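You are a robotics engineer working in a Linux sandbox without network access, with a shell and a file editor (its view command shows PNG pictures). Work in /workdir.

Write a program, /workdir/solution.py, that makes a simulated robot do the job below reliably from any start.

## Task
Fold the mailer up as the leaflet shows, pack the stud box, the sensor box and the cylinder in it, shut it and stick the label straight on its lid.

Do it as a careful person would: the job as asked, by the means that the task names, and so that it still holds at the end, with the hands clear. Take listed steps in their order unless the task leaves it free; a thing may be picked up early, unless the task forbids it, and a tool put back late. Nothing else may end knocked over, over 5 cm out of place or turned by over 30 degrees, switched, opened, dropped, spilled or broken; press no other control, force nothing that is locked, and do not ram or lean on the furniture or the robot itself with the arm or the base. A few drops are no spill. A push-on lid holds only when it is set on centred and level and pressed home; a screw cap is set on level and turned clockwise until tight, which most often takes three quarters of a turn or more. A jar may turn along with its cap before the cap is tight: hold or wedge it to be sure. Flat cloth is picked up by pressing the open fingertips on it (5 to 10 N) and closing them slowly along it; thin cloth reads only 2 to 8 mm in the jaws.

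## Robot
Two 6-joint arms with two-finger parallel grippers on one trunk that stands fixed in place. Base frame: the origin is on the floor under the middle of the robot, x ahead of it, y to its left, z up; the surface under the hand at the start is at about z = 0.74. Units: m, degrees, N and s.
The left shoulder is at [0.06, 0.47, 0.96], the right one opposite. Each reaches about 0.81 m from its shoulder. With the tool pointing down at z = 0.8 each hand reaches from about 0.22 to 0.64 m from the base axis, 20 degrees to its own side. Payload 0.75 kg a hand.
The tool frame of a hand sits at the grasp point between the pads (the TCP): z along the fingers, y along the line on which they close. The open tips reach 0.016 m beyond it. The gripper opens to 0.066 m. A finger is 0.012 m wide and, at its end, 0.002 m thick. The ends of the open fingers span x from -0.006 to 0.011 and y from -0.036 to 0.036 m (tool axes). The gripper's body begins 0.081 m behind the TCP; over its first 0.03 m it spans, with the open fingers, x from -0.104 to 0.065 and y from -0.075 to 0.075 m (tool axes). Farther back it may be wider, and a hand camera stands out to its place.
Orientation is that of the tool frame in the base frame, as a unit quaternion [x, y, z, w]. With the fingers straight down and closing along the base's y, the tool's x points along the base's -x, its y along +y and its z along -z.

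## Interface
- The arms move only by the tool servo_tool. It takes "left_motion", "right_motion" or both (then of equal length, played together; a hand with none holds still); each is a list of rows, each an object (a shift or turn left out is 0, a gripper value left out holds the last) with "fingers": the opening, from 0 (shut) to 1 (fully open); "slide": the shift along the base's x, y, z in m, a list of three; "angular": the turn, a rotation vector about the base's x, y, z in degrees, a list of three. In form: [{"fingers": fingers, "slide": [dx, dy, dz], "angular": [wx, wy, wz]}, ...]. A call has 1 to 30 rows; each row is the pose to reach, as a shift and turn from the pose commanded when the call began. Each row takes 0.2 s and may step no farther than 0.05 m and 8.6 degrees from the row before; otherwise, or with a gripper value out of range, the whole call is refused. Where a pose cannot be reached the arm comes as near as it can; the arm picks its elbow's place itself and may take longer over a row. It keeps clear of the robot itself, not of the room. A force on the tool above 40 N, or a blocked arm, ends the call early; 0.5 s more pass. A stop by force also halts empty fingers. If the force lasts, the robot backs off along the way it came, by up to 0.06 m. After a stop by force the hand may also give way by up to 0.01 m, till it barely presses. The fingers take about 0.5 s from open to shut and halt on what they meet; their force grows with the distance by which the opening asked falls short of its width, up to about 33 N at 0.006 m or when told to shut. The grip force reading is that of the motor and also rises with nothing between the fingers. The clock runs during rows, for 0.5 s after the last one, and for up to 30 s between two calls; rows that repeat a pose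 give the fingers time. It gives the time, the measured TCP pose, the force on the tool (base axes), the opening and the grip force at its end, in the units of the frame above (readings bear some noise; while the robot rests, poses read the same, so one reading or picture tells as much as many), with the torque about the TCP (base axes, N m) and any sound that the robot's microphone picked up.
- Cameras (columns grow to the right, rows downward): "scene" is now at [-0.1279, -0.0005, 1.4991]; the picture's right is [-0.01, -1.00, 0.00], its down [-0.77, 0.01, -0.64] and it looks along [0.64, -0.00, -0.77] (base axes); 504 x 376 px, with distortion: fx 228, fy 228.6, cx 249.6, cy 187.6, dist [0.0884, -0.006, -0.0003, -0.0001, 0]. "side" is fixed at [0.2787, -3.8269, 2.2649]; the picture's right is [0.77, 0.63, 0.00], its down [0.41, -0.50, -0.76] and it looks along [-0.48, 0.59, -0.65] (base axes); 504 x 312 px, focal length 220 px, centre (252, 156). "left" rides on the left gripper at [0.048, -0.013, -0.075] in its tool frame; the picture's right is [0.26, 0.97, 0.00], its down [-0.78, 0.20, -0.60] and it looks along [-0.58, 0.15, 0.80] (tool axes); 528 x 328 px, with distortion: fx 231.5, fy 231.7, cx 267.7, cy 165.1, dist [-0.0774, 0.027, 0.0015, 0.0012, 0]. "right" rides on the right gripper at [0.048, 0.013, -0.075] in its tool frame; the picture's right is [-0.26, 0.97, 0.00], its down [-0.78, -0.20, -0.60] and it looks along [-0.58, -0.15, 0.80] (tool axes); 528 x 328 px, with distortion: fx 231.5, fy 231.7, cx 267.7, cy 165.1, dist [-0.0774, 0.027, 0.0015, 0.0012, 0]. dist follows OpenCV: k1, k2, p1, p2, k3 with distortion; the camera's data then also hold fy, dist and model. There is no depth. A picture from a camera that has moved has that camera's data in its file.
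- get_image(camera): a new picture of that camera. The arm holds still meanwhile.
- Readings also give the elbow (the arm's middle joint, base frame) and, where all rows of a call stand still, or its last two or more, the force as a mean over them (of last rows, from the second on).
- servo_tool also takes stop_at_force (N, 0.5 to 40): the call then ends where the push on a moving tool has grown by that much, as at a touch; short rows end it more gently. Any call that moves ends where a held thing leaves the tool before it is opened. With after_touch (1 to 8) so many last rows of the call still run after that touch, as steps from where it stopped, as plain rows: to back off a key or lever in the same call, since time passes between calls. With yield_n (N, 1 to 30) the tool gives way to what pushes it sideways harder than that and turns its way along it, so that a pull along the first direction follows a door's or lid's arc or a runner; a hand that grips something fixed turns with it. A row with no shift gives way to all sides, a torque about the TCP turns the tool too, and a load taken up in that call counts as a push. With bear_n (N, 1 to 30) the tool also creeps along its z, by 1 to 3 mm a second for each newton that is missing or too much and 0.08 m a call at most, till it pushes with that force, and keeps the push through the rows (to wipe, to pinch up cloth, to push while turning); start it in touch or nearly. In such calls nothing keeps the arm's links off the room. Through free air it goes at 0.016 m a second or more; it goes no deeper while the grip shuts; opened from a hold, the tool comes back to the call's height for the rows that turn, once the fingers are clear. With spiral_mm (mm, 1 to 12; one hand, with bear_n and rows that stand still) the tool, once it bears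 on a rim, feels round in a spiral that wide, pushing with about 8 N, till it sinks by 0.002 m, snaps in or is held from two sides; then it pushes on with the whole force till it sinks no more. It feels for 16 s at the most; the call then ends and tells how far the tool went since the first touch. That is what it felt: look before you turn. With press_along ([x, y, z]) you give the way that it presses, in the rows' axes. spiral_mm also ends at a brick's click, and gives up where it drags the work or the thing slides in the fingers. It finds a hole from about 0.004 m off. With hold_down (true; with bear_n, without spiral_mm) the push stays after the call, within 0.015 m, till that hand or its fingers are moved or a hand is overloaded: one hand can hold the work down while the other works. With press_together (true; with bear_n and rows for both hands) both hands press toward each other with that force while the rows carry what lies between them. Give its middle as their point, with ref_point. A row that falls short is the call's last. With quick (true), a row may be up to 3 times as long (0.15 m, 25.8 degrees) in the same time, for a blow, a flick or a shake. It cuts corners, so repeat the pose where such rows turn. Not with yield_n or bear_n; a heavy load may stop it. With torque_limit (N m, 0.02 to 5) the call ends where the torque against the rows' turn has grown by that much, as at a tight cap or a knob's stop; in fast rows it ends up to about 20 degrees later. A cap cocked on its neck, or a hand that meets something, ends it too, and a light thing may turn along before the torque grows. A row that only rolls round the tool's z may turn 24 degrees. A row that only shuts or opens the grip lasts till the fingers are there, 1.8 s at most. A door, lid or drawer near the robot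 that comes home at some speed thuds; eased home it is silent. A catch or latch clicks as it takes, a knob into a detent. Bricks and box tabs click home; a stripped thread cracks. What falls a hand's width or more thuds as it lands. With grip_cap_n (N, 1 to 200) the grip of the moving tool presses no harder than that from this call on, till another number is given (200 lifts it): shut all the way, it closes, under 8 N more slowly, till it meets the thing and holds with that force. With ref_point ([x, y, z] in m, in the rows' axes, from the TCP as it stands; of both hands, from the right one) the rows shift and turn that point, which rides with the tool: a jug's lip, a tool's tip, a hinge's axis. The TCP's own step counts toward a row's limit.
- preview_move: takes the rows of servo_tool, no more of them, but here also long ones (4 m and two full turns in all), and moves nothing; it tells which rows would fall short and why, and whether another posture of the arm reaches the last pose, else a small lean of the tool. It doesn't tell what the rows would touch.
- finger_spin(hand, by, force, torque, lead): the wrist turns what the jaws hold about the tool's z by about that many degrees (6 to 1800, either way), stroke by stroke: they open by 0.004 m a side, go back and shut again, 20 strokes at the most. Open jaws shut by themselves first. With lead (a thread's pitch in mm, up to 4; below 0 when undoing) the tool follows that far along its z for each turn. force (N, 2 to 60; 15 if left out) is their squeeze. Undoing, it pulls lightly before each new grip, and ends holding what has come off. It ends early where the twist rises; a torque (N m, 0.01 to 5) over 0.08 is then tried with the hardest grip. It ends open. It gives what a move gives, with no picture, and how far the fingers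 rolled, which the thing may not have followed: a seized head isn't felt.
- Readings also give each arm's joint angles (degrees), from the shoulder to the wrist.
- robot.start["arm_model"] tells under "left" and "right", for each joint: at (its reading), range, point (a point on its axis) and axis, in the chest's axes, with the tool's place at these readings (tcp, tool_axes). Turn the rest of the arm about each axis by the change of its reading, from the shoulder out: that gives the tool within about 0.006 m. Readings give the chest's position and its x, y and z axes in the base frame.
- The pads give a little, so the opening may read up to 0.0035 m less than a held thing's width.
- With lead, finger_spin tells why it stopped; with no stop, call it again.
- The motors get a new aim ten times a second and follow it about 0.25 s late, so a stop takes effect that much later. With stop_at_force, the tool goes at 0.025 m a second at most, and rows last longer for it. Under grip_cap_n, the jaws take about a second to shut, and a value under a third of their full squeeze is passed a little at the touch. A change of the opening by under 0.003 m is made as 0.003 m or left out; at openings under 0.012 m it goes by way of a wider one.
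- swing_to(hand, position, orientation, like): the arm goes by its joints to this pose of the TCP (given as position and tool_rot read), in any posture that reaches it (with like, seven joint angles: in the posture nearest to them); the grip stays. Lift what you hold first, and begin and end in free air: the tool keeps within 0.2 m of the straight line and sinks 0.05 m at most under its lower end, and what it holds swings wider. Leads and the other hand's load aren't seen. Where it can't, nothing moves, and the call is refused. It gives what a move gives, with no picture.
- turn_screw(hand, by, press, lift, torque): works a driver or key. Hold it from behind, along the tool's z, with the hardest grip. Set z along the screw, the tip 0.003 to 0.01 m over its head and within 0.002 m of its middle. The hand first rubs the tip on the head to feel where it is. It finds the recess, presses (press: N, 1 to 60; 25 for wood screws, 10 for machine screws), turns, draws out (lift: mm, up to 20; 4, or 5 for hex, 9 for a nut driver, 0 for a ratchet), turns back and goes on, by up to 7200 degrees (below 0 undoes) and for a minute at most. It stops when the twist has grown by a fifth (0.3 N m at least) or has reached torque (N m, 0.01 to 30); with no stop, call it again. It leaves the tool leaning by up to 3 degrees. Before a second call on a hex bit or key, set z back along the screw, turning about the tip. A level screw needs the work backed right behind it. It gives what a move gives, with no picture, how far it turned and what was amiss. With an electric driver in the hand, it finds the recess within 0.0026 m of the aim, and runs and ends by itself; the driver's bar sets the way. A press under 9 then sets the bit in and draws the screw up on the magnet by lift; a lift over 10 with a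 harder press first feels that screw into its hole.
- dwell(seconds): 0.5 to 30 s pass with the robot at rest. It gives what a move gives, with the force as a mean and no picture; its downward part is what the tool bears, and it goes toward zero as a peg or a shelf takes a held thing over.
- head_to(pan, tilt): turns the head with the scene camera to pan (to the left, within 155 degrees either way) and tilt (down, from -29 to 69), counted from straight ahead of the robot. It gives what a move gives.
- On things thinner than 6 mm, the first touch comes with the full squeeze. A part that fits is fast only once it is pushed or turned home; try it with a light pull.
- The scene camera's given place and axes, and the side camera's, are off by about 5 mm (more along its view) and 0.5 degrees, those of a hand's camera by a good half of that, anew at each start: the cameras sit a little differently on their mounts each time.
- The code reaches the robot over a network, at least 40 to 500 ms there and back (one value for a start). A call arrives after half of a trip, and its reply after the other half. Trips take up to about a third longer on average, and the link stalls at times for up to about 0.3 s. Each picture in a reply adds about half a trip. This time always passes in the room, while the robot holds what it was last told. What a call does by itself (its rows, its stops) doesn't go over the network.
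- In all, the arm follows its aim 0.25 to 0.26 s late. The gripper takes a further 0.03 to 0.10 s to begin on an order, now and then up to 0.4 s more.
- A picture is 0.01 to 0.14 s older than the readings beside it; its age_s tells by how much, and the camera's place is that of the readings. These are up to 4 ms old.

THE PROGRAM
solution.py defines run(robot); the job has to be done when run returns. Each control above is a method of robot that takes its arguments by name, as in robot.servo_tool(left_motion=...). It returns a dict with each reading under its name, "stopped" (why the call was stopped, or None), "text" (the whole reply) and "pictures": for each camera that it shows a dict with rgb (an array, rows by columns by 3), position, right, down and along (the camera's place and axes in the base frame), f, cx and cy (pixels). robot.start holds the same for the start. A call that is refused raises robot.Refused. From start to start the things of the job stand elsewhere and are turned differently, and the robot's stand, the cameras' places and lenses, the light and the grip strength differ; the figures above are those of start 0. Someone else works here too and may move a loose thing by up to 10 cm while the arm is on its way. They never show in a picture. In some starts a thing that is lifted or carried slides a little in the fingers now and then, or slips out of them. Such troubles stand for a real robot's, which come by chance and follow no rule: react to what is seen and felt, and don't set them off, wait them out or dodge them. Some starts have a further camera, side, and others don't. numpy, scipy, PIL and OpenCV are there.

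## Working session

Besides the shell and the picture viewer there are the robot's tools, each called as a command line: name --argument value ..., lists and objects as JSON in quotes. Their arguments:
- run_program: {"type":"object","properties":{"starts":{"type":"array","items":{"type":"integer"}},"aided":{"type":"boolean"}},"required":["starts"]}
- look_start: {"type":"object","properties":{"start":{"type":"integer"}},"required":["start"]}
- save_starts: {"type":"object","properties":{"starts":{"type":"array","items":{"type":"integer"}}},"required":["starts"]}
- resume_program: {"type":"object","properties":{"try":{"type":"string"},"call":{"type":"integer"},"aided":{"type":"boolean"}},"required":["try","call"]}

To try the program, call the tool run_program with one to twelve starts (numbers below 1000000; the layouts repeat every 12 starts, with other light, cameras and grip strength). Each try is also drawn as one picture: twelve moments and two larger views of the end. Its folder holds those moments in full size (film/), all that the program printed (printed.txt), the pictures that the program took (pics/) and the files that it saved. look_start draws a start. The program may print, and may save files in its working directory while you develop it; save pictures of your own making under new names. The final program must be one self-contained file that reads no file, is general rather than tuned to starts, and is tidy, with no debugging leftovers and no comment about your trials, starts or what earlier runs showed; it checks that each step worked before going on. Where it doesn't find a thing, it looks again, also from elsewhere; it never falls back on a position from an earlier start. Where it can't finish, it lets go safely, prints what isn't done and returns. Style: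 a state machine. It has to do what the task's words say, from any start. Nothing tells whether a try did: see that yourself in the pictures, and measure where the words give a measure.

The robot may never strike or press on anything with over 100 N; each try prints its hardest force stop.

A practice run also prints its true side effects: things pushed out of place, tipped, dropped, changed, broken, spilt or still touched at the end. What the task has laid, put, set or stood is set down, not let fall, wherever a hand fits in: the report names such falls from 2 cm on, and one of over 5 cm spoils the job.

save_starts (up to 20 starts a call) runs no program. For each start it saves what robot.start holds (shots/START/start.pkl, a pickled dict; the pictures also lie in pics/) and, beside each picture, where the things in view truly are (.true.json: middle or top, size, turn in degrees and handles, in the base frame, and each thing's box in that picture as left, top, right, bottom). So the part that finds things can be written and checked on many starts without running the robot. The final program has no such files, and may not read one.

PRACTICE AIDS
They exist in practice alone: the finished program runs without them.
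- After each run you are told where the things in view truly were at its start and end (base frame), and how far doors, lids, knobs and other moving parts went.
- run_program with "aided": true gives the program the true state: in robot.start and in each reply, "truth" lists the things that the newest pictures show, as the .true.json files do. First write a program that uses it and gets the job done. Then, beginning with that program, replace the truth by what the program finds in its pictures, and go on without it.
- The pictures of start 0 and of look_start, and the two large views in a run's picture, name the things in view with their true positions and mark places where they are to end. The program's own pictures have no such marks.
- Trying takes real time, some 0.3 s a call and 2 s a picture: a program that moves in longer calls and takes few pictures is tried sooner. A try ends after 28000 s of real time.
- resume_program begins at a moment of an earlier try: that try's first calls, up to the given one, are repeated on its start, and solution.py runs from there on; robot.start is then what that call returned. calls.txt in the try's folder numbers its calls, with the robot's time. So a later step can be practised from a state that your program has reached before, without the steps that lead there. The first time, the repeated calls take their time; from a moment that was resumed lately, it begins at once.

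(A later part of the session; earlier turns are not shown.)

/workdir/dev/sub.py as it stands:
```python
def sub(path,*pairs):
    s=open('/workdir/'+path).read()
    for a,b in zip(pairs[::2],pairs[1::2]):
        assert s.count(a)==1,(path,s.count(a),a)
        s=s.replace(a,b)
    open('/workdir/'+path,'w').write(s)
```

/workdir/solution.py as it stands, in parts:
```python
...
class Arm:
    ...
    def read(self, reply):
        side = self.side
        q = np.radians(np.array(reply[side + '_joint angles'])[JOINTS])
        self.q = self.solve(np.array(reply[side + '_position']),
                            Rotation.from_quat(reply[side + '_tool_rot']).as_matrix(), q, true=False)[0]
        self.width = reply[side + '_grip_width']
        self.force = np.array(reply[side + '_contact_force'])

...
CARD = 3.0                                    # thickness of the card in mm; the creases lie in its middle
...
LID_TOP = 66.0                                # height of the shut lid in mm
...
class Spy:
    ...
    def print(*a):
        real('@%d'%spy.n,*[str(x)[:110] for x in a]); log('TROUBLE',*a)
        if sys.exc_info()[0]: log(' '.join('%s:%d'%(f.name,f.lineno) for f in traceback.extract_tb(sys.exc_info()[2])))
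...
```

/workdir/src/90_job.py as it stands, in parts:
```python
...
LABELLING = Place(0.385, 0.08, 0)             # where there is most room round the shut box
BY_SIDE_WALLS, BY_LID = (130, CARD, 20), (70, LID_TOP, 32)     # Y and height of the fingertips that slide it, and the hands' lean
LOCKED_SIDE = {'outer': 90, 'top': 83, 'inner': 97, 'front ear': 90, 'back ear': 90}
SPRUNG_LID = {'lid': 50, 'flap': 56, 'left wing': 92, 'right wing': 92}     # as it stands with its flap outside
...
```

resume_program --try "107_start198" --call 620 --aided true

```text
start 198: the program ran to its end; ended at 1322 s after 125 calls; force stops 0; side effects: none; picture: runs/111_start198/film.png
truly, at the start (base frame, m): mailer middle [0.353, 0.106, 0.741], turned -125.0 degrees; stud box middle [0.276, 0.437, 0.749], turned -68.0 degrees; mailer inside top [0.356, 0.103, 0.743], turned -125.0 degrees; sensor box middle [0.508, 0.457, 0.748], turned -5.0 degrees; cylinder middle [0.37, 0.335, 0.748], turned 152.0 degrees; label middle [0.529, -0.3, 0.815], turned -53.0 degrees; mailer right back ear middle [0.355, -0.042, 0.741], turned to 0.0 degrees (shut 90.0, open 0.0); mailer right outer wall middle [0.278, -0.001, 0.741], turned to -0.0 degrees (shut 90.0, open 0.0); mailer back wall middle [0.425, 0.055, 0.741], turned to -0.0 degrees (shut 90.0, open 0.0); mailer right wall top middle [0.258, -0.03, 0.741], turned to 0.0 degrees (shut 90.0, open 0.0); mailer right lid wing middle [0.433, -0.085, 0.741], turned to 0.0 degrees (shut 90.0, open 0.0); mailer right inner wall middle [0.239, -0.058, 0.741], turned to 0.0 degrees (shut 90.0, open 0.0); mailer lid middle [0.496, 0.006, 0.741], turned to -0.0 degrees (shut 90.0, open 0.0); mailer right front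 ear middle [0.213, 0.057, 0.741], turned to -0.0 degrees (shut 90.0, open 0.0); mailer front wall middle [0.281, 0.156, 0.741], turned to 0.0 degrees (shut 90.0, open 0.0); mailer left back ear middle [0.492, 0.155, 0.741], turned to 0.0 degrees (shut 90.0, open 0.0)
truly, at the end (base frame, m): label middle [0.393, 0.071, 0.804], turned -98.0 degrees; mailer left wall top middle [0.407, 0.184, 0.804], turned to 92.2 degrees (shut 90.0, open 0.0); mailer left outer wall middle [0.408, 0.188, 0.773], turned to 89.6 degrees (shut 90.0, open 0.0); mailer left inner wall middle [0.407, 0.18, 0.773], turned to 87.2 degrees (shut 90.0, open 0.0); mailer left lid wing middle [0.408, 0.174, 0.779], turned to 94.9 degrees (shut 90.0, open 0.0); orange sensor plug middle [0.531, -0.573, 0.765], turned -90.0 degrees; label feeder middle [0.565, -0.273, 0.777], turned -54.0 degrees; mailer front wall middle [0.341, 0.096, 0.773], turned to 89.4 degrees (shut 90.0, open 0.0); mailer lid middle [0.398, 0.09, 0.802], turned to 91.5 degrees (shut 90.0, open 0.0)
truly, parts that move: mailer right back ear turns from 90 (shut) to 0 (open) degrees: 0 at the start, 0 to 0 on the way, 0 at the end; mailer right outer wall turns from 90 (shut) to 0 (open) degrees: -0 at the start, -0 to 89.6 on the way, 89.6 at the end; mailer back wall turns from 90 (shut) to 0 (open) degrees: -0 at the start, -0 to 90.9 on the way, 90.9 at the end; mailer right wall top turns from 90 (shut) to 0 (open) degrees: 0 at the start, 0 to 89.7 on the way, 89.6 at the end; mailer right lid wing turns from 90 (shut) to 0 (open) degrees: 0 at the start, 0 to 95 on the way, 95 at the end; mailer right inner wall turns from 90 (shut) to 0 (open) degrees: 0 at the start, 0 to 89.7 on the way, 89.7 at the end;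 mailer lid turns from 90 (shut) to 0 (open) degrees: -0 at the start, -0 to 91.5 on the way, 91.5 at the end; mailer right front ear turns from 90 (shut) to 0 (open) degrees: -0 at the start, -0 to -0 on the way, -0 at the end
@653 lay label: a move was cut short (out of reach)
press label@696 finish@735 done@745 t=1322 real=186
```

```bash
cd /workdir; cut -c1-170 runs/111_start198/log.txt | grep -v "^GAPS\|^FULL" | sed -n '18,66p'
```

```text
637 travel.travel_to   | r(-28,-58,146)e(0,-1,-0)f(2,5,-4)w0
640 travel.travel_to   | l(-28,234,149)e(1,0,-1)f(-4,-0,1)w66
643 SEE (0.3770, 0.0904, -10.0)  ;   | 
=== lay label call 643 t=1182
644 travel.travel_to   | r(-29,-57,146)e(-1,-0,-0)f(-2,-4,2)w0
645 travel.travel_to   | l(-20,235,149)e(1,-0,-1)f(4,0,-2)w66
648 SEE (0.3757, 0.0924, -10.8)  ;   | 
  heldlabel 650 (0.0024, 0.0016, 2.5) (0.3735, 0.0707, -10.0) true(-2,0,60,a2.0,t25)
651 step.lay_label   | r(-31,-52,111)e(1,1,0)f(-0,-3,3)w0
   [653] right hand out of reach, approached as far as the arm can: row 4 (row 4: the arm would meet the robot's body; short by 0.011 m and 2.0 degrees)
653 step.lay_label   | l(-23,233,149)e(0,0,-1)f(3,1,-2)w66 r(-32,-54,100)e(0,0,0)f(-0,-3,3)w0
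TROUBLE lay label: a move was cut short (out of reach)
step:2504 lay_label:2418 go:1149 play:1139 played:2647 play:326 send:364
654 attempt.relax   | l(-23,234,148)e(-0,1,-1)f(4,1,-2)w66
655 attempt.grip   | l(-23,234,148)e(-0,0,-1)f(4,1,-2)w66
656 attempt.back_off   | l(-30,273,205)e(1,1,-2)f(-1,-0,-3)w66
=== draw box out call 656 t=1195
657 step.draw_box_out   | r(-33,-55,130)e(-1,-1,-10)f(0,3,-4)w0
658 travel.travel_to   | r(40,-216,156)e(-2,0,-10)f(3,2,-4)w0
660 travel.travel_to   | l(4,-9,113)e(2,1,-3)f(-4,2,0)w50
661 draw_by_lid.dab   | l(6,-29,78)e(0,0,-2)f(-3,3,1)w50
663 draw_by_lid.dab   | l(6,-29,69)e(1,0,1)f(1,-0,2)w50
664 dab.press   | l(7,-29,68)e(1,1,-0)f(1,-0,6)w50
665 draw_by_lid.drag   | l(34,-21,68)e(4,3,-0)f(-7,1,4)w50
666 let_go.relax   | l(36,-21,69)e(2,0,1)f(-4,2,0)w50
667 drag.let_go   | l(34,-20,117)e(-0,1,-0)f(-1,1,-2)w50
668 travel.travel_to   | l(-25,234,150)e(-1,-1,0)f(5,1,-2)w66
671 SEE (0.4009, 0.0890, -7.0) li:90 ; m(2,3,1,a0,t0)  | 
=== lay label call 671 t=1216
672 travel.travel_to m(2,3,1,a0,t0)  | r(-26,-57,151)e(2,0,5)f(-2,-3,1)w0
676 travel.travel_to m(2,3,1,a0,t0)  | l(-11,235,151)e(-2,-1,1)f(-1,0,-0)w66
679 SEE (0.4020, 0.0927, -7.5)  ;   | 
  heldlabel 681 (0.0035, -0.0000, 0.8) (0.3985, 0.0692, -7.0) true(0,-2,59,a2.0,t25)
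682 step.lay_label   | r(-32,-50,112)e(0,2,2)f(-2,-3,3)w0
686 step.lay_label   | r(-31,-57,73)e(1,-1,2)f(-1,-3,-1)w0
687 travel.travel_to   | l(1,11,117)e(1,1,2)f(-4,4,0)w50
688 lay_label.dab   | l(-1,0,81)e(-1,0,1)f(1,-1,2)w50
690 lay_label.dab   | l(-0,-0,69)e(-0,-0,1)f(0,0,2)w50
691 dab.press   | l(-0,-0,69)e(-0,-0,1)f(-2,2,10)w50
692 lay_label.grip   | r(-31,-56,76)e(1,1,5)f(1,1,-2)w6
693 step.lay_label   | r(-36,-83,90)e(-2,-2,-3)f(2,5,-3)w6
694 step.lay_label   | r(-38,-127,147)e(0,-2,-4)f(2,3,-4)w6
695 let_go.relax   | l(0,-1,68)e(0,-0,0)f(1,-2,1)w50
696 lay_label.let_go   | l(2,30,128)e(2,1,-0)f(4,-4,-1)w50
=== press label call 696 t=1251
697 travel.travel_to   | l(-10,236,150)e(1,-0,-0)f(5,0,-2)w66
699 travel.travel_to   | r(49,-233,147)e(-2,-2,-3)f(1,0,-3)w66
702 SEE (0.4010, 0.0897, -6.4) li:89 ;   | 
  label 705 ['scene', 'left', 'right'] (0.3976, 0.0722, -8.2) true(1,1,-2,a0.2,t2) 66
```

```bash
cd /workdir && python3 - <<'E'
import sys; sys.path.insert(0,'dev')
from sub import sub
sub('src/90_job.py',
"BY_SIDE_WALLS, BY_LID = (130, CARD, 20), (70, LID_TOP, 32)     # Y and height of the fingertips that slide it, and the hands' lean\n",
"BY_SIDE_WALLS = (130, CARD, 20)               # to slide the mailer: the fingertips' Y and height, and the hands' lean\nBY_LID = (70, LID_TOP, 32)\n")
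E
cat src/*.py > solution.py; export OMP_NUM_THREADS=1 OPENBLAS_NUM_THREADS=1; (timeout 280 python3 dev/dry.py all 4 0 > /tmp/d1 2>&1 & timeout 280 python3 dev/dry.py all 6 11 > /tmp/d2 2>&1; wait); cat /tmp/d1 /tmp/d2; awk 'length>132' solution.py | wc -l; grep -c "slide_box" solution.py; python3 - <<'E'
import ast,re
s=open('/workdir/solution.py').read(); t=ast.parse(s)
names=[n.name for n in ast.walk(t) if isinstance(n,(ast.FunctionDef,ast.ClassDef))]+[x.id for n in t.body if isinstance(n,ast.Assign) for y in n.targets for x in ast.walk(y) if isinstance(x,ast.Name)]
print('unused:',[n for n in names if len(re.findall(r'\b%s\b'%n,s))<2 and "'%s'"%n.replace('_',' ') not in s and not n.startswith('__')])
E
cp solution.py old/final_v4.py; md5sum solution.py
```

```text
4 25 t=849
0 26 t=869
   step.take_label right right base n=3 min -10
6 25 t=853
11 27 t=883
   step.take_label right right base n=5 min -1
3
0
unused: ['run']
685f8f8f51f00c894d6ca9675e1631de  solution.py
```

run_program --starts '[204,205,206,207,208,209,210,211,212,213,214,215]'

```text
start 204: the program ran to its end; ended at 1301 s after 675 calls; force stops 0; side effects: none; picture: runs/112_start204/film.png
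truly, at the start (base frame, m): mailer middle [0.329, 0.059, 0.741], turned -108.0 degrees; stud box middle [0.405, 0.331, 0.749], turned 165.0 degrees; mailer inside top [0.333, 0.058, 0.743], turned -108.0 degrees; sensor box middle [0.588, 0.24, 0.748], turned -63.0 degrees; cylinder middle [0.439, 0.439, 0.748], turned 104.0 degrees; label middle [0.444, -0.253, 0.815], turned -125.0 degrees; mailer left inner wall middle [0.391, 0.249, 0.741], turned to 0.0 degrees (shut 90.0, open 0.0); mailer left wall top middle [0.38, 0.216, 0.741], turned to 0.0 degrees (shut 90.0, open 0.0); mailer left outer wall middle [0.369, 0.183, 0.741], turned to -0.0 degrees (shut 90.0, open 0.0); mailer left front ear middle [0.284, 0.2, 0.741], turned to -0.0 degrees (shut 90.0, open 0.0); mailer left back ear middle [0.449, 0.146, 0.741], turned to 0.0 degrees (shut 90.0, open 0.0); mailer right outer wall middle [0.289, -0.064, 0.741], turned to -0.0 degrees (shut 90.0, open 0.0); mailer right wall top middle [0.278, -0.098, 0.741], turned to 0.0 degrees (shut 90.0, open 0.0); mailer right inner wall middle [0.267, -0.13, 0.741], turned to 0.0 degrees (shut 90.0, open 0.0); mailer right front ear middle [0.209, -0.028, 0.741], turned to -0.0 degrees (shut 90.0, open 0.0); mailer right back ear middle [0.374, -0.082, 0.741], turned to 0.0 degrees (shut 90.0, open 0.0)
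truly, at the end (base frame, m): mailer middle [0.356, 0.079, 0.741], turned -92.0 degrees; mailer inside top [0.36, 0.079, 0.743], turned -92.0 degrees; label middle [0.353, 0.058, 0.804], turned -91.0 degrees; mailer left wall top middle [0.359, 0.174, 0.804], turned to 92.1 degrees (shut 90.0, open 0.0); label feeder middle [0.48, -0.279, 0.777], turned -125.0 degrees; mailer left outer wall middle [0.359, 0.178, 0.773], turned to 89.6 degrees (shut 90.0, open 0.0); mailer left inner wall middle [0.359, 0.171, 0.773], turned to 87.3 degrees (shut 90.0, open 0.0); mailer left lid wing middle [0.36, 0.164, 0.779], turned to 95.6 degrees (shut 90.0, open 0.0); orange sensor plug middle [0.531, -0.573, 0.765], turned -90.0 degrees; mailer lid middle [0.357, 0.079, 0.802], turned to 91.5 degrees (shut 90.0, open 0.0); mailer front wall middle [0.3, 0.081, 0.773], turned to 89.4 degrees (shut 90.0, open 0.0); mailer back wall middle [0.412, 0.078, 0.773], turned to 90.9 degrees (shut 90.0, open 0.0); orange sensor plug middle [0.531, -0.727, 0.765], turned -90.0 degrees
truly, parts that move: mailer left inner wall turns from 90 (shut) to 0 (open) degrees: 0 at the start, 0 to 111.2 on the way, 87.3 at the end; mailer left wall top turns from 90 (shut) to 0 (open) degrees: 0 at the start, -4.9 to 96 on the way, 92.1 at the end; mailer left outer wall turns from 90 (shut) to 0 (open) degrees: -0 at the start, -0 to 93.8 on the way, 89.6 at the end; mailer left front ear turns from 90 (shut) to 0 (open) degrees: -0 at the start, -39.4 to 149.8 on the way, 89.5 at the end; mailer left back ear turns from 90 (shut) to 0 (open) degrees: 0 at the start, -18.3 to 143.4 on the way, 89.5 at the end; mailer right outer wall turns from 90 (shut) to 0 (open) degrees: -0 at the start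, -1 to 90.4 on the way, 89.6 at the end; mailer right wall top turns from 90 (shut) to 0 (open) degrees: 0 at the start, -1.3 to 99 on the way, 83.9 at the end; mailer right inner wall turns from 90 (shut) to 0 (open) degrees: 0 at the start, 0 to 109.8 on the way, 95.4 at the end

start 205: the program ran to its end; ended at 1369 s after 735 calls; force stops 0; side effects: none; picture: runs/112_start205/film.png
truly, at the start (base frame, m): mailer middle [0.325, 0.04, 0.741], turned -77.0 degrees; stud box middle [0.446, 0.344, 0.749], turned 151.0 degrees; mailer inside top [0.329, 0.041, 0.743], turned -77.0 degrees; sensor box middle [0.436, 0.257, 0.748], turned -176.0 degrees; cylinder middle [0.215, 0.376, 0.748], turned -56.0 degrees; label middle [0.409, -0.29, 0.815], turned -105.0 degrees; mailer right front ear middle [0.268, -0.097, 0.741], turned to -0.0 degrees (shut 90.0, open 0.0); mailer left lid wing middle [0.47, 0.187, 0.741], turned to 0.0 degrees (shut 90.0, open 0.0); mailer right outer wall middle [0.355, -0.087, 0.741], turned to -0.0 degrees (shut 90.0, open 0.0); mailer front wall middle [0.239, 0.02, 0.741], turned to 0.0 degrees (shut 90.0, open 0.0); mailer right wall top middle [0.363, -0.121, 0.741], turned to 0.0 degrees (shut 90.0, open 0.0); mailer left back ear middle [0.381, 0.176, 0.741], turned to 0.0 degrees (shut 90.0, open 0.0); mailer right inner wall middle [0.37, -0.154, 0.741], turned to 0.0 degrees (shut 90.0, open 0.0); mailer left inner wall middle [0.279, 0.234, 0.741], turned to 0.0 degrees (shut 90.0, open 0.0); mailer right back ear middle [0.437, -0.057, 0.741], turned to 0.0 degrees (shut 90.0, open 0.0); mailer left wall top middle [0.287, 0.2, 0.741], turned to 0.0 degrees (shut 90.0, open 0.0)
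truly, at the end (base frame, m): mailer inside top [0.36, 0.084, 0.743], turned -91.0 degrees; label middle [0.358, 0.062, 0.804], turned -92.0 degrees; label feeder middle [0.452, -0.301, 0.777], turned -105.0 degrees; mailer left wall top middle [0.358, 0.18, 0.805], turned to 90.1 degrees (shut 90.0, open 0.0); mailer left outer wall middle [0.358, 0.183, 0.773], turned to 89.6 degrees (shut 90.0, open 0.0); mailer left lid wing middle [0.359, 0.168, 0.779], turned to 97.6 degrees (shut 90.0, open 0.0); orange sensor plug middle [0.482, -0.627, 0.765], turned -90.0 degrees; orange sensor plug middle [0.482, -0.673, 0.765], turned -90.0 degrees; mailer lid middle [0.357, 0.084, 0.802], turned to 91.5 degrees (shut 90.0, open 0.0); mailer front wall middle [0.3, 0.086, 0.773], turned to 89.4 degrees (shut 90.0, open 0.0); yellow sensor lead middle [0.567, -0.6, 0.754]; orange sensor plug middle [0.482, -0.727, 0.765], turned -90.0 degrees; mailer back wall middle [0.412, 0.083, 0.773], turned to 90.9 degrees (shut 90.0, open 0.0)
truly, parts that move: mailer right front ear turns from 90 (shut) to 0 (open) degrees: -0 at the start, -38.7 to 148.6 on the way, 89.5 at the end; mailer left lid wing turns from 90 (shut) to 0 (open) degrees: 0 at the start, -14.4 to 172 on the way, 97.6 at the end; mailer right outer wall turns from 90 (shut) to 0 (open) degrees: -0 at the start, -0.1 to 90.4 on the way, 89.6 at the end; mailer front wall turns from 90 (shut) to 0 (open) degrees: 0 at the start, 0 to 151.1 on the way, 89.4 at the end; mailer right wall top turns from 90 (shut) to 0 (open) degrees: 0 at the start, -3.7 to 98.9 on the way, 91.5 at the end; mailer left back ear turns from 90 (shut) to 0 (open) degrees: 0 at the start, -20.4 to 145.8 on the way, 89.5 at the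 end; mailer right inner wall turns from 90 (shut) to 0 (open) degrees: 0 at the start, 0 to 109.9 on the way, 87.9 at the end; mailer left inner wall turns from 90 (shut) to 0 (open) degrees: 0 at the start, 0 to 109.9 on the way, 89.2 at the end
pack: a move was cut short (out of reach)

start 206: the program ran to its end; ended at 1172 s after 687 calls; force stops 0; side effects: none; picture: runs/112_start206/film.png
truly, at the start (base frame, m): mailer middle [0.291, 0.009, 0.741], turned -95.0 degrees; stud box middle [0.233, 0.347, 0.749], turned -79.0 degrees; mailer inside top [0.295, 0.009, 0.743], turned -95.0 degrees; sensor box middle [0.373, 0.317, 0.748], turned -90.0 degrees; cylinder middle [0.52, 0.319, 0.748], turned 50.0 degrees; label middle [0.449, -0.286, 0.815], turned -99.0 degrees; mailer back wall middle [0.379, 0.001, 0.741], turned to -0.0 degrees (shut 90.0, open 0.0); mailer front wall middle [0.204, 0.017, 0.741], turned to 0.0 degrees (shut 90.0, open 0.0); mailer right outer wall middle [0.279, -0.121, 0.741], turned to -0.0 degrees (shut 90.0, open 0.0); mailer right back ear middle [0.366, -0.119, 0.741], turned to 0.0 degrees (shut 90.0, open 0.0); mailer right front ear middle [0.194, -0.102, 0.741], turned to -0.0 degrees (shut 90.0, open 0.0); mailer right wall top middle [0.276, -0.155, 0.741], turned to 0.0 degrees (shut 90.0, open 0.0); mailer left inner wall middle [0.31, 0.207, 0.741], turned to 0.0 degrees (shut 90.0, open 0.0); mailer left outer wall middle [0.303, 0.138, 0.741], turned to -0.0 degrees (shut 90.0, open 0.0); mailer left back ear middle [0.389, 0.12, 0.741], turned to 0.0 degrees (shut 90.0, open 0.0); mailer left front ear middle [0.216, 0.136, 0.741], turned to -0.0 degrees (shut 90.0, open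 0.0)
truly, at the end (base frame, m): label middle [0.351, 0.064, 0.804], turned -91.0 degrees; mailer left wall top middle [0.353, 0.184, 0.804], turned to 91.8 degrees (shut 90.0, open 0.0); mailer left outer wall middle [0.353, 0.188, 0.773], turned to 89.6 degrees (shut 90.0, open 0.0); label feeder middle [0.493, -0.293, 0.777], turned -99.0 degrees; mailer left inner wall middle [0.353, 0.18, 0.773], turned to 87.5 degrees (shut 90.0, open 0.0); mailer left lid wing middle [0.355, 0.174, 0.779], turned to 95.0 degrees (shut 90.0, open 0.0); orange sensor plug middle [0.532, -0.573, 0.765], turned -90.0 degrees; mailer lid middle [0.353, 0.089, 0.802], turned to 91.4 degrees (shut 90.0, open 0.0); mailer front wall middle [0.296, 0.089, 0.773], turned to 89.4 degrees (shut 90.0, open 0.0); mailer back wall middle [0.409, 0.089, 0.773], turned to 91.0 degrees (shut 90.0, open 0.0)
truly, parts that move: mailer back wall turns from 90 (shut) to 0 (open) degrees: -0 at the start, -0 to 130.4 on the way, 91 at the end; mailer front wall turns from 90 (shut) to 0 (open) degrees: 0 at the start, 0 to 150.9 on the way, 89.4 at the end; mailer right outer wall turns from 90 (shut) to 0 (open) degrees: -0 at the start, -0 to 90.4 on the way, 89.6 at the end; mailer right back ear turns from 90 (shut) to 0 (open) degrees: 0 at the start, -22.3 to 139.1 on the way, 89.5 at the end; mailer right front ear turns from 90 (shut) to 0 (open) degrees: -0 at the start, -37.9 to 149.6 on the way, 89.5 at the end; mailer right wall top turns from 90 (shut) to 0 (open) degrees: 0 at the start, -3.6 to 98.9 on the way, 90.6 at the end; mailer left inner wall turns from 90 (shut) to 0 (open) degrees: 0 at the start, 0 to 110.3 on the way, 87.5 at the end; mailer left outer wall turns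 from 90 (shut) to 0 (open) degrees: -0 at the start, -0 to 93.3 on the way, 89.6 at the end

start 207: the program ran to its end; ended at 1186 s after 693 calls; force stops 0; side effects: none; picture: runs/112_start207/film.png
truly, at the start (base frame, m): mailer middle [0.295, 0.027, 0.741], turned -82.0 degrees; stud box middle [0.332, 0.475, 0.749], turned 17.0 degrees; mailer inside top [0.299, 0.028, 0.743], turned -82.0 degrees; sensor box middle [0.39, 0.316, 0.748], turned 6.0 degrees; cylinder middle [0.604, 0.239, 0.748], turned -170.0 degrees; label middle [0.482, -0.27, 0.815], turned -108.0 degrees; mailer right outer wall middle [0.314, -0.101, 0.741], turned to -0.0 degrees (shut 90.0, open 0.0); mailer front wall middle [0.208, 0.014, 0.741], turned to 0.0 degrees (shut 90.0, open 0.0); mailer back wall middle [0.382, 0.04, 0.741], turned to -0.0 degrees (shut 90.0, open 0.0); mailer right front ear middle [0.227, -0.104, 0.741], turned to -0.0 degrees (shut 90.0, open 0.0); mailer right wall top middle [0.319, -0.136, 0.741], turned to 0.0 degrees (shut 90.0, open 0.0); mailer right back ear middle [0.398, -0.079, 0.741], turned to 0.0 degrees (shut 90.0, open 0.0); mailer right inner wall middle [0.324, -0.17, 0.741], turned to 0.0 degrees (shut 90.0, open 0.0); mailer left outer wall middle [0.276, 0.156, 0.741], turned to -0.0 degrees (shut 90.0, open 0.0); mailer lid middle [0.467, 0.053, 0.741], turned to -0.0 degrees (shut 90.0, open 0.0); mailer left back ear middle [0.363, 0.159, 0.741], turned to 0.0 degrees (shut 90.0, open 0.0)
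truly, at the end (base frame, m): mailer middle [0.354, 0.088, 0.741], turned -88.0 degrees; mailer inside top [0.358, 0.088, 0.743], turned -88.0 degrees; label middle [0.354, 0.067, 0.804], turned -88.0 degrees; mailer left wall top middle [0.35, 0.183, 0.804], turned to 92.2 degrees (shut 90.0, open 0.0); mailer left outer wall middle [0.35, 0.186, 0.773], turned to 89.6 degrees (shut 90.0, open 0.0); mailer left inner wall middle [0.35, 0.179, 0.773], turned to 87.1 degrees (shut 90.0, open 0.0); mailer left lid wing middle [0.352, 0.173, 0.779], turned to 94.8 degrees (shut 90.0, open 0.0); label feeder middle [0.525, -0.283, 0.777], turned -108.0 degrees; orange sensor plug middle [0.531, -0.573, 0.765], turned -90.0 degrees; mailer lid middle [0.355, 0.088, 0.802], turned to 91.5 degrees (shut 90.0, open 0.0); mailer front wall middle [0.297, 0.085, 0.773], turned to 89.4 degrees (shut 90.0, open 0.0); mailer back wall middle [0.41, 0.09, 0.773], turned to 90.9 degrees (shut 90.0, open 0.0)
truly, parts that move: mailer right outer wall turns from 90 (shut) to 0 (open) degrees: -0 at the start, -0 to 90.4 on the way, 89.6 at the end; mailer front wall turns from 90 (shut) to 0 (open) degrees: 0 at the start, 0 to 150.8 on the way, 89.4 at the end; mailer back wall turns from 90 (shut) to 0 (open) degrees: -0 at the start, -0 to 131.9 on the way, 90.9 at the end; mailer right front ear turns from 90 (shut) to 0 (open) degrees: -0 at the start, -37.7 to 153.4 on the way, 89.5 at the end; mailer right wall top turns from 90 (shut) to 0 (open) degrees: 0 at the start, -3.6 to 98.8 on the way, 90.8 at the end; mailer right back ear turns from 90 (shut) to 0 (open) degrees: 0 at the start, -21.9 to 138.9 on the way, 89.5 at the end; mailer right inner wall turns from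 90 (shut) to 0 (open) degrees: 0 at the start, -0.1 to 106.8 on the way, 88.5 at the end; mailer left outer wall turns from 90 (shut) to 0 (open) degrees: -0 at the start, -0 to 93.1 on the way, 89.6 at the end
make room: a move was cut short (stopped in row 6 (left hand): the held thing left the tool; the commanded pose is now the measured one)

start 208: the program ran to its end; ended at 1397 s after 722 calls; force stops 0; side effects: none; picture: runs/112_start208/film.png
truly, at the start (base frame, m): mailer middle [0.293, 0.146, 0.741], turned -59.0 degrees; stud box middle [0.257, 0.369, 0.749], turned -54.0 degrees; mailer inside top [0.296, 0.148, 0.743], turned -59.0 degrees; sensor box middle [0.321, 0.484, 0.748], turned 52.0 degrees; cylinder middle [0.541, 0.376, 0.748], turned -81.0 degrees; label middle [0.262, -0.262, 0.815], turned -103.0 degrees; mailer right front ear middle [0.28, -0.001, 0.741], turned to -0.0 degrees (shut 90.0, open 0.0); mailer right outer wall middle [0.359, 0.035, 0.741], turned to -0.0 degrees (shut 90.0, open 0.0); mailer front wall middle [0.217, 0.101, 0.741], turned to 0.0 degrees (shut 90.0, open 0.0); mailer right wall top middle [0.377, 0.005, 0.741], turned to 0.0 degrees (shut 90.0, open 0.0); mailer right inner wall middle [0.395, -0.025, 0.741], turned to 0.0 degrees (shut 90.0, open 0.0); mailer right back ear middle [0.428, 0.088, 0.741], turned to 0.0 degrees (shut 90.0, open 0.0); mailer back wall middle [0.368, 0.191, 0.741], turned to -0.0 degrees (shut 90.0, open 0.0); mailer left outer wall middle [0.226, 0.258, 0.741], turned to -0.0 degrees (shut 90.0, open 0.0); mailer right lid wing middle [0.499, 0.141, 0.741], turned to 0.0 degrees (shut 90.0, open 0.0); mailer left lid wing middle [0.386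, 0.33, 0.741], turned to 0.0 degrees (shut 90.0, open 0.0)
truly, at the end (base frame, m): mailer middle [0.346, 0.066, 0.741], turned -91.0 degrees; mailer inside top [0.35, 0.066, 0.743], turned -91.0 degrees; label middle [0.35, 0.046, 0.804], turned -89.0 degrees; label feeder middle [0.306, -0.272, 0.777], turned -103.0 degrees; mailer left wall top middle [0.347, 0.161, 0.804], turned to 91.4 degrees (shut 90.0, open 0.0); orange sensor plug middle [0.532, -0.523, 0.765], turned -90.0 degrees; mailer left outer wall middle [0.347, 0.165, 0.773], turned to 89.6 degrees (shut 90.0, open 0.0); mailer left inner wall middle [0.347, 0.158, 0.773], turned to 88.0 degrees (shut 90.0, open 0.0); mailer left lid wing middle [0.348, 0.151, 0.779], turned to 95.8 degrees (shut 90.0, open 0.0); orange sensor plug middle [0.532, -0.577, 0.765], turned -90.0 degrees; mailer lid middle [0.347, 0.066, 0.802], turned to 91.5 degrees (shut 90.0, open 0.0); mailer front wall middle [0.29, 0.067, 0.773], turned to 89.4 degrees (shut 90.0, open 0.0); yellow sensor lead middle [0.617, -0.55, 0.754]; mailer back wall middle [0.402, 0.066, 0.773], turned to 90.9 degrees (shut 90.0, open 0.0); orange sensor plug middle [0.532, -0.723, 0.765], turned -90.0 degrees; mailer right wall top middle [0.345, -0.029, 0.805], turned to 89.9 degrees (shut 90.0, open 0.0)
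truly, parts that move: mailer right front ear turns from 90 (shut) to 0 (open) degrees: -0 at the start, -44.3 to 150.5 on the way, 89.5 at the end; mailer right outer wall turns from 90 (shut) to 0 (open) degrees: -0 at the start, -0 to 90.4 on the way, 89.6 at the end; mailer front wall turns from 90 (shut) to 0 (open) degrees: 0 at the start, 0 to 152.6 on the way, 89.4 at the end; mailer right wall top turns from 90 (shut) to 0 (open) degrees: 0 at the start, -1 to 99.2 on the way, 89.9 at the end; mailer right inner wall turns from 90 (shut) to 0 (open) degrees: 0 at the start, -0.1 to 109.7 on the way, 89.5 at the end; mailer right back ear turns from 90 (shut) to 0 (open) degrees: 0 at the start, -31.3 to 140.4 on the way, 89.5 at the end; mailer back wall turns from 90 (shut) to 0 (open) degrees: -0 at the start, -0 to 129.2 on the way, 90.9 at the end; mailer left outer wall turns from 90 (shut) to 0 (open) degrees: -0 at the start, -0 to 92.3 on the way, 89.6 at the end
right lock: the right wall did not lock

start 209: the program ran to its end; ended at 1435 s after 772 calls; force stops 0; side effects: none; picture: runs/112_start209/film.png
truly, at the start (base frame, m): mailer middle [0.357, 0.131, 0.741], turned -115.0 degrees; stud box middle [0.568, 0.302, 0.749], turned 151.0 degrees; mailer inside top [0.361, 0.129, 0.743], turned -115.0 degrees; sensor box middle [0.306, 0.442, 0.748], turned 177.0 degrees; cylinder middle [0.535, 0.471, 0.748], turned -60.0 degrees; label middle [0.393, -0.263, 0.815], turned -88.0 degrees; mailer right outer wall middle [0.302, 0.013, 0.741], turned to -0.0 degrees (shut 90.0, open 0.0); mailer right wall top middle [0.287, -0.018, 0.741], turned to 0.0 degrees (shut 90.0, open 0.0); mailer right inner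 wall middle [0.273, -0.049, 0.741], turned to 0.0 degrees (shut 90.0, open 0.0); mailer left front ear middle [0.33, 0.277, 0.741], turned to -0.0 degrees (shut 90.0, open 0.0); mailer right front ear middle [0.228, 0.059, 0.741], turned to -0.0 degrees (shut 90.0, open 0.0); mailer right back ear middle [0.385, -0.014, 0.741], turned to 0.0 degrees (shut 90.0, open 0.0); mailer left inner wall middle [0.442, 0.311, 0.741], turned to 0.0 degrees (shut 90.0, open 0.0); mailer left wall top middle [0.427, 0.28, 0.741], turned to 0.0 degrees (shut 90.0, open 0.0); mailer left outer wall middle [0.412, 0.249, 0.741], turned to -0.0 degrees (shut 90.0, open 0.0); mailer front wall middle [0.278, 0.168, 0.741], turned to 0.0 degrees (shut 90.0, open 0.0)
truly, at the end (base frame, m): label middle [0.348, 0.048, 0.804], turned -88.0 degrees; label feeder middle [0.438, -0.261, 0.777], turned -88.0 degrees; mailer left wall top middle [0.345, 0.163, 0.805], turned to 87.6 degrees (shut 90.0, open 0.0); mailer left outer wall middle [0.345, 0.167, 0.773], turned to 89.6 degrees (shut 90.0, open 0.0); mailer left inner wall middle [0.345, 0.16, 0.774], turned to 91.7 degrees (shut 90.0, open 0.0); mailer left lid wing middle [0.347, 0.153, 0.779], turned to 95.5 degrees (shut 90.0, open 0.0); orange sensor plug middle [0.581, -0.523, 0.765], turned -90.0 degrees; mailer lid middle [0.349, 0.068, 0.802], turned to 91.5 degrees (shut 90.0, open 0.0); orange sensor plug middle [0.581, -0.577, 0.765], turned -90.0 degrees; mailer front wall middle [0.292, 0.066, 0.773], turned to 89.4 degrees (shut 90.0, open 0.0); orange sensor plug middle [0.581, -0.623, 0.765], turned -90.0 degrees; mailer back wall middle [0.405, 0.07, 0.773], turned to 90.9 degrees (shut 90.0, open 0.0)
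truly, parts that move: mailer right outer wall turns from 90 (shut) to 0 (open) degrees: -0 at the start, -0 to 90.4 on the way, 89.6 at the end; mailer right wall top turns from 90 (shut) to 0 (open) degrees: 0 at the start, -3.7 to 98.9 on the way, 89.2 at the end; mailer right inner wall turns from 90 (shut) to 0 (open) degrees: 0 at the start, -0.1 to 109.8 on the way, 90.2 at the end; mailer left front ear turns from 90 (shut) to 0 (open) degrees: -0 at the start, -35.1 to 150 on the way, 89.5 at the end; mailer right front ear turns from 90 (shut) to 0 (open) degrees: -0 at the start, -35.1 to 150 on the way, 89.5 at the end; mailer right back ear turns from 90 (shut) to 0 (open) degrees: 0 at the start, -29.3 to 143 on the way, 89.5 at the end; mailer left inner wall turns from 90 (shut) to 0 (open) degrees: 0 at the start, -0.1 to 109.5 on the way, 91.7 at the end; mailer left wall top turns from 90 (shut) to 0 (open) degrees: 0 at the start, -3.2 to 98.4 on the way, 87.6 at the end
right lock: the right wall did not lock
pack: a move was cut short (stopped in row 17 (left hand): the held thing left the tool; the commanded pose is now the measured one)

start 210: the program ran to its end; ended at 1187 s after 673 calls; force stops 0; side effects: none; picture: runs/112_start210/film.png
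truly, at the start (base frame, m): mailer middle [0.353, 0.106, 0.741], turned -125.0 degrees; stud box middle [0.276, 0.437, 0.749], turned -68.0 degrees; mailer inside top [0.356, 0.103, 0.743], turned -125.0 degrees; sensor box middle [0.508, 0.457, 0.748], turned -5.0 degrees; cylinder middle [0.37, 0.335, 0.748], turned 152.0 degrees; label middle [0.529, -0.3, 0.815], turned -53.0 degrees; mailer right outer wall middle [0.278, -0.001, 0.741], turned to -0.0 degrees (shut 90.0, open 0.0); mailer right wall top middle [0.258, -0.03, 0.741], turned to 0.0 degrees (shut 90.0, open 0.0); mailer right inner wall middle [0.239, -0.058, 0.741], turned to 0.0 degrees (shut 90.0, open 0.0); mailer right back ear middle [0.355, -0.042, 0.741], turned to 0.0 degrees (shut 90.0, open 0.0); mailer right front ear middle [0.213, 0.057, 0.741], turned to -0.0 degrees (shut 90.0, open 0.0); mailer back wall middle [0.425, 0.055, 0.741], turned to -0.0 degrees (shut 90.0, open 0.0); mailer right lid wing middle [0.433, -0.085, 0.741], turned to 0.0 degrees (shut 90.0, open 0.0); mailer front wall middle [0.281, 0.156, 0.741], turned to 0.0 degrees (shut 90.0, open 0.0); mailer left front ear middle [0.35, 0.254, 0.741], turned to -0.0 degrees (shut 90.0, open 0.0); mailer lid middle [0.496, 0.006, 0.741], turned to -0.0 degrees (shut 90.0, open 0.0)
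truly, at the end (base frame, m): mailer middle [0.382, 0.08, 0.741], turned -89.0 degrees; mailer inside top [0.386, 0.08, 0.743], turned -89.0 degrees; label middle [0.382, 0.061, 0.804], turned -89.0 degrees; mailer left wall top middle [0.38, 0.175, 0.805], turned to 90.3 degrees (shut 90.0, open 0.0); mailer left outer wall middle [0.38, 0.179, 0.773], turned to 89.6 degrees (shut 90.0, open 0.0); mailer left inner wall middle [0.38, 0.172, 0.773], turned to 89.0 degrees (shut 90.0, open 0.0); mailer left lid wing middle [0.381, 0.165, 0.779], turned to 95.6 degrees (shut 90.0, open 0.0); orange sensor plug middle [0.531, -0.573, 0.765], turned -90.0 degrees; label feeder middle [0.565, -0.273, 0.777], turned -53.0 degrees; mailer lid middle [0.382, 0.08, 0.802], turned to 91.5 degrees (shut 90.0, open 0.0); mailer front wall middle [0.325, 0.079, 0.773], turned to 89.4 degrees (shut 90.0, open 0.0); mailer back wall middle [0.438, 0.081, 0.773], turned to 90.9 degrees (shut 90.0, open 0.0)
truly, parts that move: mailer right outer wall turns from 90 (shut) to 0 (open) degrees: -0 at the start, -0.1 to 90.4 on the way, 89.6 at the end; mailer right wall top turns from 90 (shut) to 0 (open) degrees: 0 at the start, -3.7 to 98.8 on the way, 89.9 at the end; mailer right inner wall turns from 90 (shut) to 0 (open) degrees: 0 at the start, 0 to 106.9 on the way, 89.5 at the end; mailer right back ear turns from 90 (shut) to 0 (open) degrees: 0 at the start, -22.9 to 140.2 on the way, 89.5 at the end; mailer right front ear turns from 90 (shut) to 0 (open) degrees: -0 at the start, -30.9 to 150.4 on the way, 89.5 at the end; mailer back wall turns from 90 (shut) to 0 (open) degrees: -0 at the start, -0 to 131.6 on the way, 90.9 at the end; mailer right lid wing turns from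 90 (shut) to 0 (open) degrees: 0 at the start, -4.5 to 172 on the way, 95.2 at the end; mailer front wall turns from 90 (shut) to 0 (open) degrees: 0 at the start, 0 to 149.2 on the way, 89.4 at the end

start 211: the program ran to its end; ended at 1173 s after 658 calls; force stops 0; side effects: none; picture: runs/112_start211/film.png
truly, at the start (base frame, m): mailer middle [0.318, 0.061, 0.741], turned -108.0 degrees; stud box middle [0.356, 0.418, 0.749], turned 167.0 degrees; mailer inside top [0.322, 0.06, 0.743], turned -108.0 degrees; sensor box middle [0.47, 0.433, 0.748], turned -75.0 degrees; cylinder middle [0.462, 0.315, 0.748], turned 156.0 degrees; label middle [0.329, -0.281, 0.815], turned -82.0 degrees; mailer right back ear middle [0.364, -0.079, 0.741], turned to 0.0 degrees (shut 90.0, open 0.0); mailer back wall middle [0.402, 0.035, 0.741], turned to -0.0 degrees (shut 90.0, open 0.0); mailer right outer wall middle [0.279, -0.063, 0.741], turned to -0.0 degrees (shut 90.0, open 0.0); mailer right wall top middle [0.268, -0.096, 0.741], turned to 0.0 degrees (shut 90.0, open 0.0); mailer right lid wing middle [0.451, -0.097, 0.741], turned to 0.0 degrees (shut 90.0, open 0.0); mailer left inner wall middle [0.378, 0.251, 0.741], turned to 0.0 degrees (shut 90.0, open 0.0); mailer lid middle [0.484, 0.009, 0.741], turned to -0.0 degrees (shut 90.0, open 0.0); mailer right inner wall middle [0.258, -0.128, 0.741], turned to 0.0 degrees (shut 90.0, open 0.0); mailer left wall top middle [0.368, 0.219, 0.741], turned to 0.0 degrees (shut 90.0, open 0.0); mailer right front ear middle [0.199, -0.027, 0.741], turned to -0.0 degrees (shut 90.0, open 0.0)
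truly, at the end (base frame, m): mailer middle [0.351, 0.083, 0.741], turned -87.0 degrees; mailer inside top [0.355, 0.083, 0.743], turned -87.0 degrees; label middle [0.352, 0.062, 0.804], turned -88.0 degrees; label feeder middle [0.374, -0.275, 0.777], turned -82.0 degrees; mailer left wall top middle [0.347, 0.178, 0.804], turned to 91.1 degrees (shut 90.0, open 0.0); mailer left outer wall middle [0.346, 0.182, 0.773], turned to 89.6 degrees (shut 90.0, open 0.0); orange sensor plug middle [0.531, -0.523, 0.765], turned -90.0 degrees; mailer left inner wall middle [0.347, 0.175, 0.773], turned to 88.3 degrees (shut 90.0, open 0.0); mailer left lid wing middle [0.348, 0.168, 0.779], turned to 95.3 degrees (shut 90.0, open 0.0); orange sensor plug middle [0.531, -0.577, 0.765], turned -90.0 degrees; mailer lid middle [0.351, 0.083, 0.802], turned to 91.5 degrees (shut 90.0, open 0.0); mailer front wall middle [0.294, 0.081, 0.773], turned to 89.4 degrees (shut 90.0, open 0.0); yellow sensor lead middle [0.617, -0.55, 0.754]; mailer back wall middle [0.407, 0.086, 0.773], turned to 90.9 degrees (shut 90.0, open 0.0); orange sensor plug middle [0.531, -0.723, 0.765], turned -90.0 degrees
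truly, parts that move: mailer right back ear turns from 90 (shut) to 0 (open) degrees: 0 at the start, -22.1 to 142.4 on the way, 89.5 at the end; mailer back wall turns from 90 (shut) to 0 (open) degrees: -0 at the start, -0 to 145.8 on the way, 90.9 at the end; mailer right outer wall turns from 90 (shut) to 0 (open) degrees: -0 at the start, -0.1 to 90.4 on the way, 89.6 at the end; mailer right wall top turns from 90 (shut) to 0 (open) degrees: 0 at the start, -3.7 to 98.9 on the way, 89 at the end; mailer right lid wing turns from 90 (shut) to 0 (open) degrees: 0 at the start, -5.2 to 172 on the way, 95.5 at the end; mailer left inner wall turns from 90 (shut) to 0 (open) degrees: 0 at the start, 0 to 111.4 on the way, 88.3 at the end; mailer lid turns from 90 (shut) to 0 (open) degrees: -0 at the start, -80.1 to 91.5 on the way, 91.5 at the end; mailer right inner wall turns from 90 (shut) to 0 (open) degrees: 0 at the start, -0.1 to 110.6 on the way, 90.4 at the end

start 212: the program ran to its end; ended at 1241 s after 658 calls; force stops 0; side effects: none; picture: runs/112_start212/film.png
truly, at the start (base frame, m): mailer middle [0.322, 0.077, 0.741], turned -45.0 degrees; stud box middle [0.286, 0.408, 0.749], turned -96.0 degrees; mailer inside top [0.324, 0.079, 0.743], turned -45.0 degrees; sensor box middle [0.374, 0.439, 0.748], turned 115.0 degrees; cylinder middle [0.496, 0.471, 0.748], turned -9.0 degrees; label middle [0.491, -0.303, 0.815], turned -74.0 degrees; mailer front wall middle [0.26, 0.014, 0.741], turned to 0.0 degrees (shut 90.0, open 0.0); mailer right front ear middle [0.346, -0.069, 0.741], turned to -0.0 degrees (shut 90.0, open 0.0); mailer right outer wall middle [0.414, -0.015, 0.741], turned to -0.0 degrees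 (shut 90.0, open 0.0); mailer back wall middle [0.384, 0.139, 0.741], turned to -0.0 degrees (shut 90.0, open 0.0); mailer left outer wall middle [0.229, 0.168, 0.741], turned to -0.0 degrees (shut 90.0, open 0.0); mailer right wall top middle [0.439, -0.039, 0.741], turned to 0.0 degrees (shut 90.0, open 0.0); mailer right back ear middle [0.468, 0.054, 0.741], turned to 0.0 degrees (shut 90.0, open 0.0); mailer right inner wall middle [0.463, -0.063, 0.741], turned to 0.0 degrees (shut 90.0, open 0.0); mailer left back ear middle [0.297, 0.223, 0.741], turned to 0.0 degrees (shut 90.0, open 0.0); mailer left lid wing middle [0.366, 0.278, 0.741], turned to 0.0 degrees (shut 90.0, open 0.0)
truly, at the end (base frame, m): mailer middle [0.35, 0.079, 0.741], turned -89.0 degrees; mailer inside top [0.354, 0.079, 0.743], turned -89.0 degrees; label middle [0.348, 0.062, 0.804], turned -89.0 degrees; mailer left wall top middle [0.347, 0.174, 0.805], turned to 90.1 degrees (shut 90.0, open 0.0); mailer left outer wall middle [0.347, 0.177, 0.773], turned to 89.6 degrees (shut 90.0, open 0.0); mailer left lid wing middle [0.349, 0.163, 0.779], turned to 95.2 degrees (shut 90.0, open 0.0); orange sensor plug middle [0.531, -0.573, 0.765], turned -90.0 degrees; label feeder middle [0.534, -0.291, 0.777], turned -74.0 degrees; mailer lid middle [0.35, 0.079, 0.802], turned to 91.5 degrees (shut 90.0, open 0.0); mailer front wall middle [0.293, 0.077, 0.773], turned to 89.4 degrees (shut 90.0, open 0.0); mailer back wall middle [0.406, 0.08, 0.773], turned to 90.9 degrees (shut 90.0, open 0.0)
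truly, parts that move: mailer front wall turns from 90 (shut) to 0 (open) degrees: 0 at the start, 0 to 150.6 on the way, 89.4 at the end; mailer right front ear turns from 90 (shut) to 0 (open) degrees: -0 at the start, -36.6 to 148.7 on the way, 89.5 at the end; mailer right outer wall turns from 90 (shut) to 0 (open) degrees: -0 at the start, -0 to 90.4 on the way, 89.6 at the end; mailer back wall turns from 90 (shut) to 0 (open) degrees: -0 at the start, -0 to 129.8 on the way, 90.9 at the end; mailer left outer wall turns from 90 (shut) to 0 (open) degrees: -0 at the start, -0 to 93.3 on the way, 89.6 at the end; mailer right wall top turns from 90 (shut) to 0 (open) degrees: 0 at the start, -0.6 to 99.6 on the way, 91.9 at the end; mailer right back ear turns from 90 (shut) to 0 (open) degrees: 0 at the start, -23.8 to 142.3 on the way, 89.5 at the end; mailer right inner wall turns from 90 (shut) to 0 (open) degrees: 0 at the start, -3.4 to 105.4 on the way, 87.5 at the end

start 213: the program ran to its end; ended at 1192 s after 654 calls; force stops 0; side effects: none; picture: runs/112_start213/film.png
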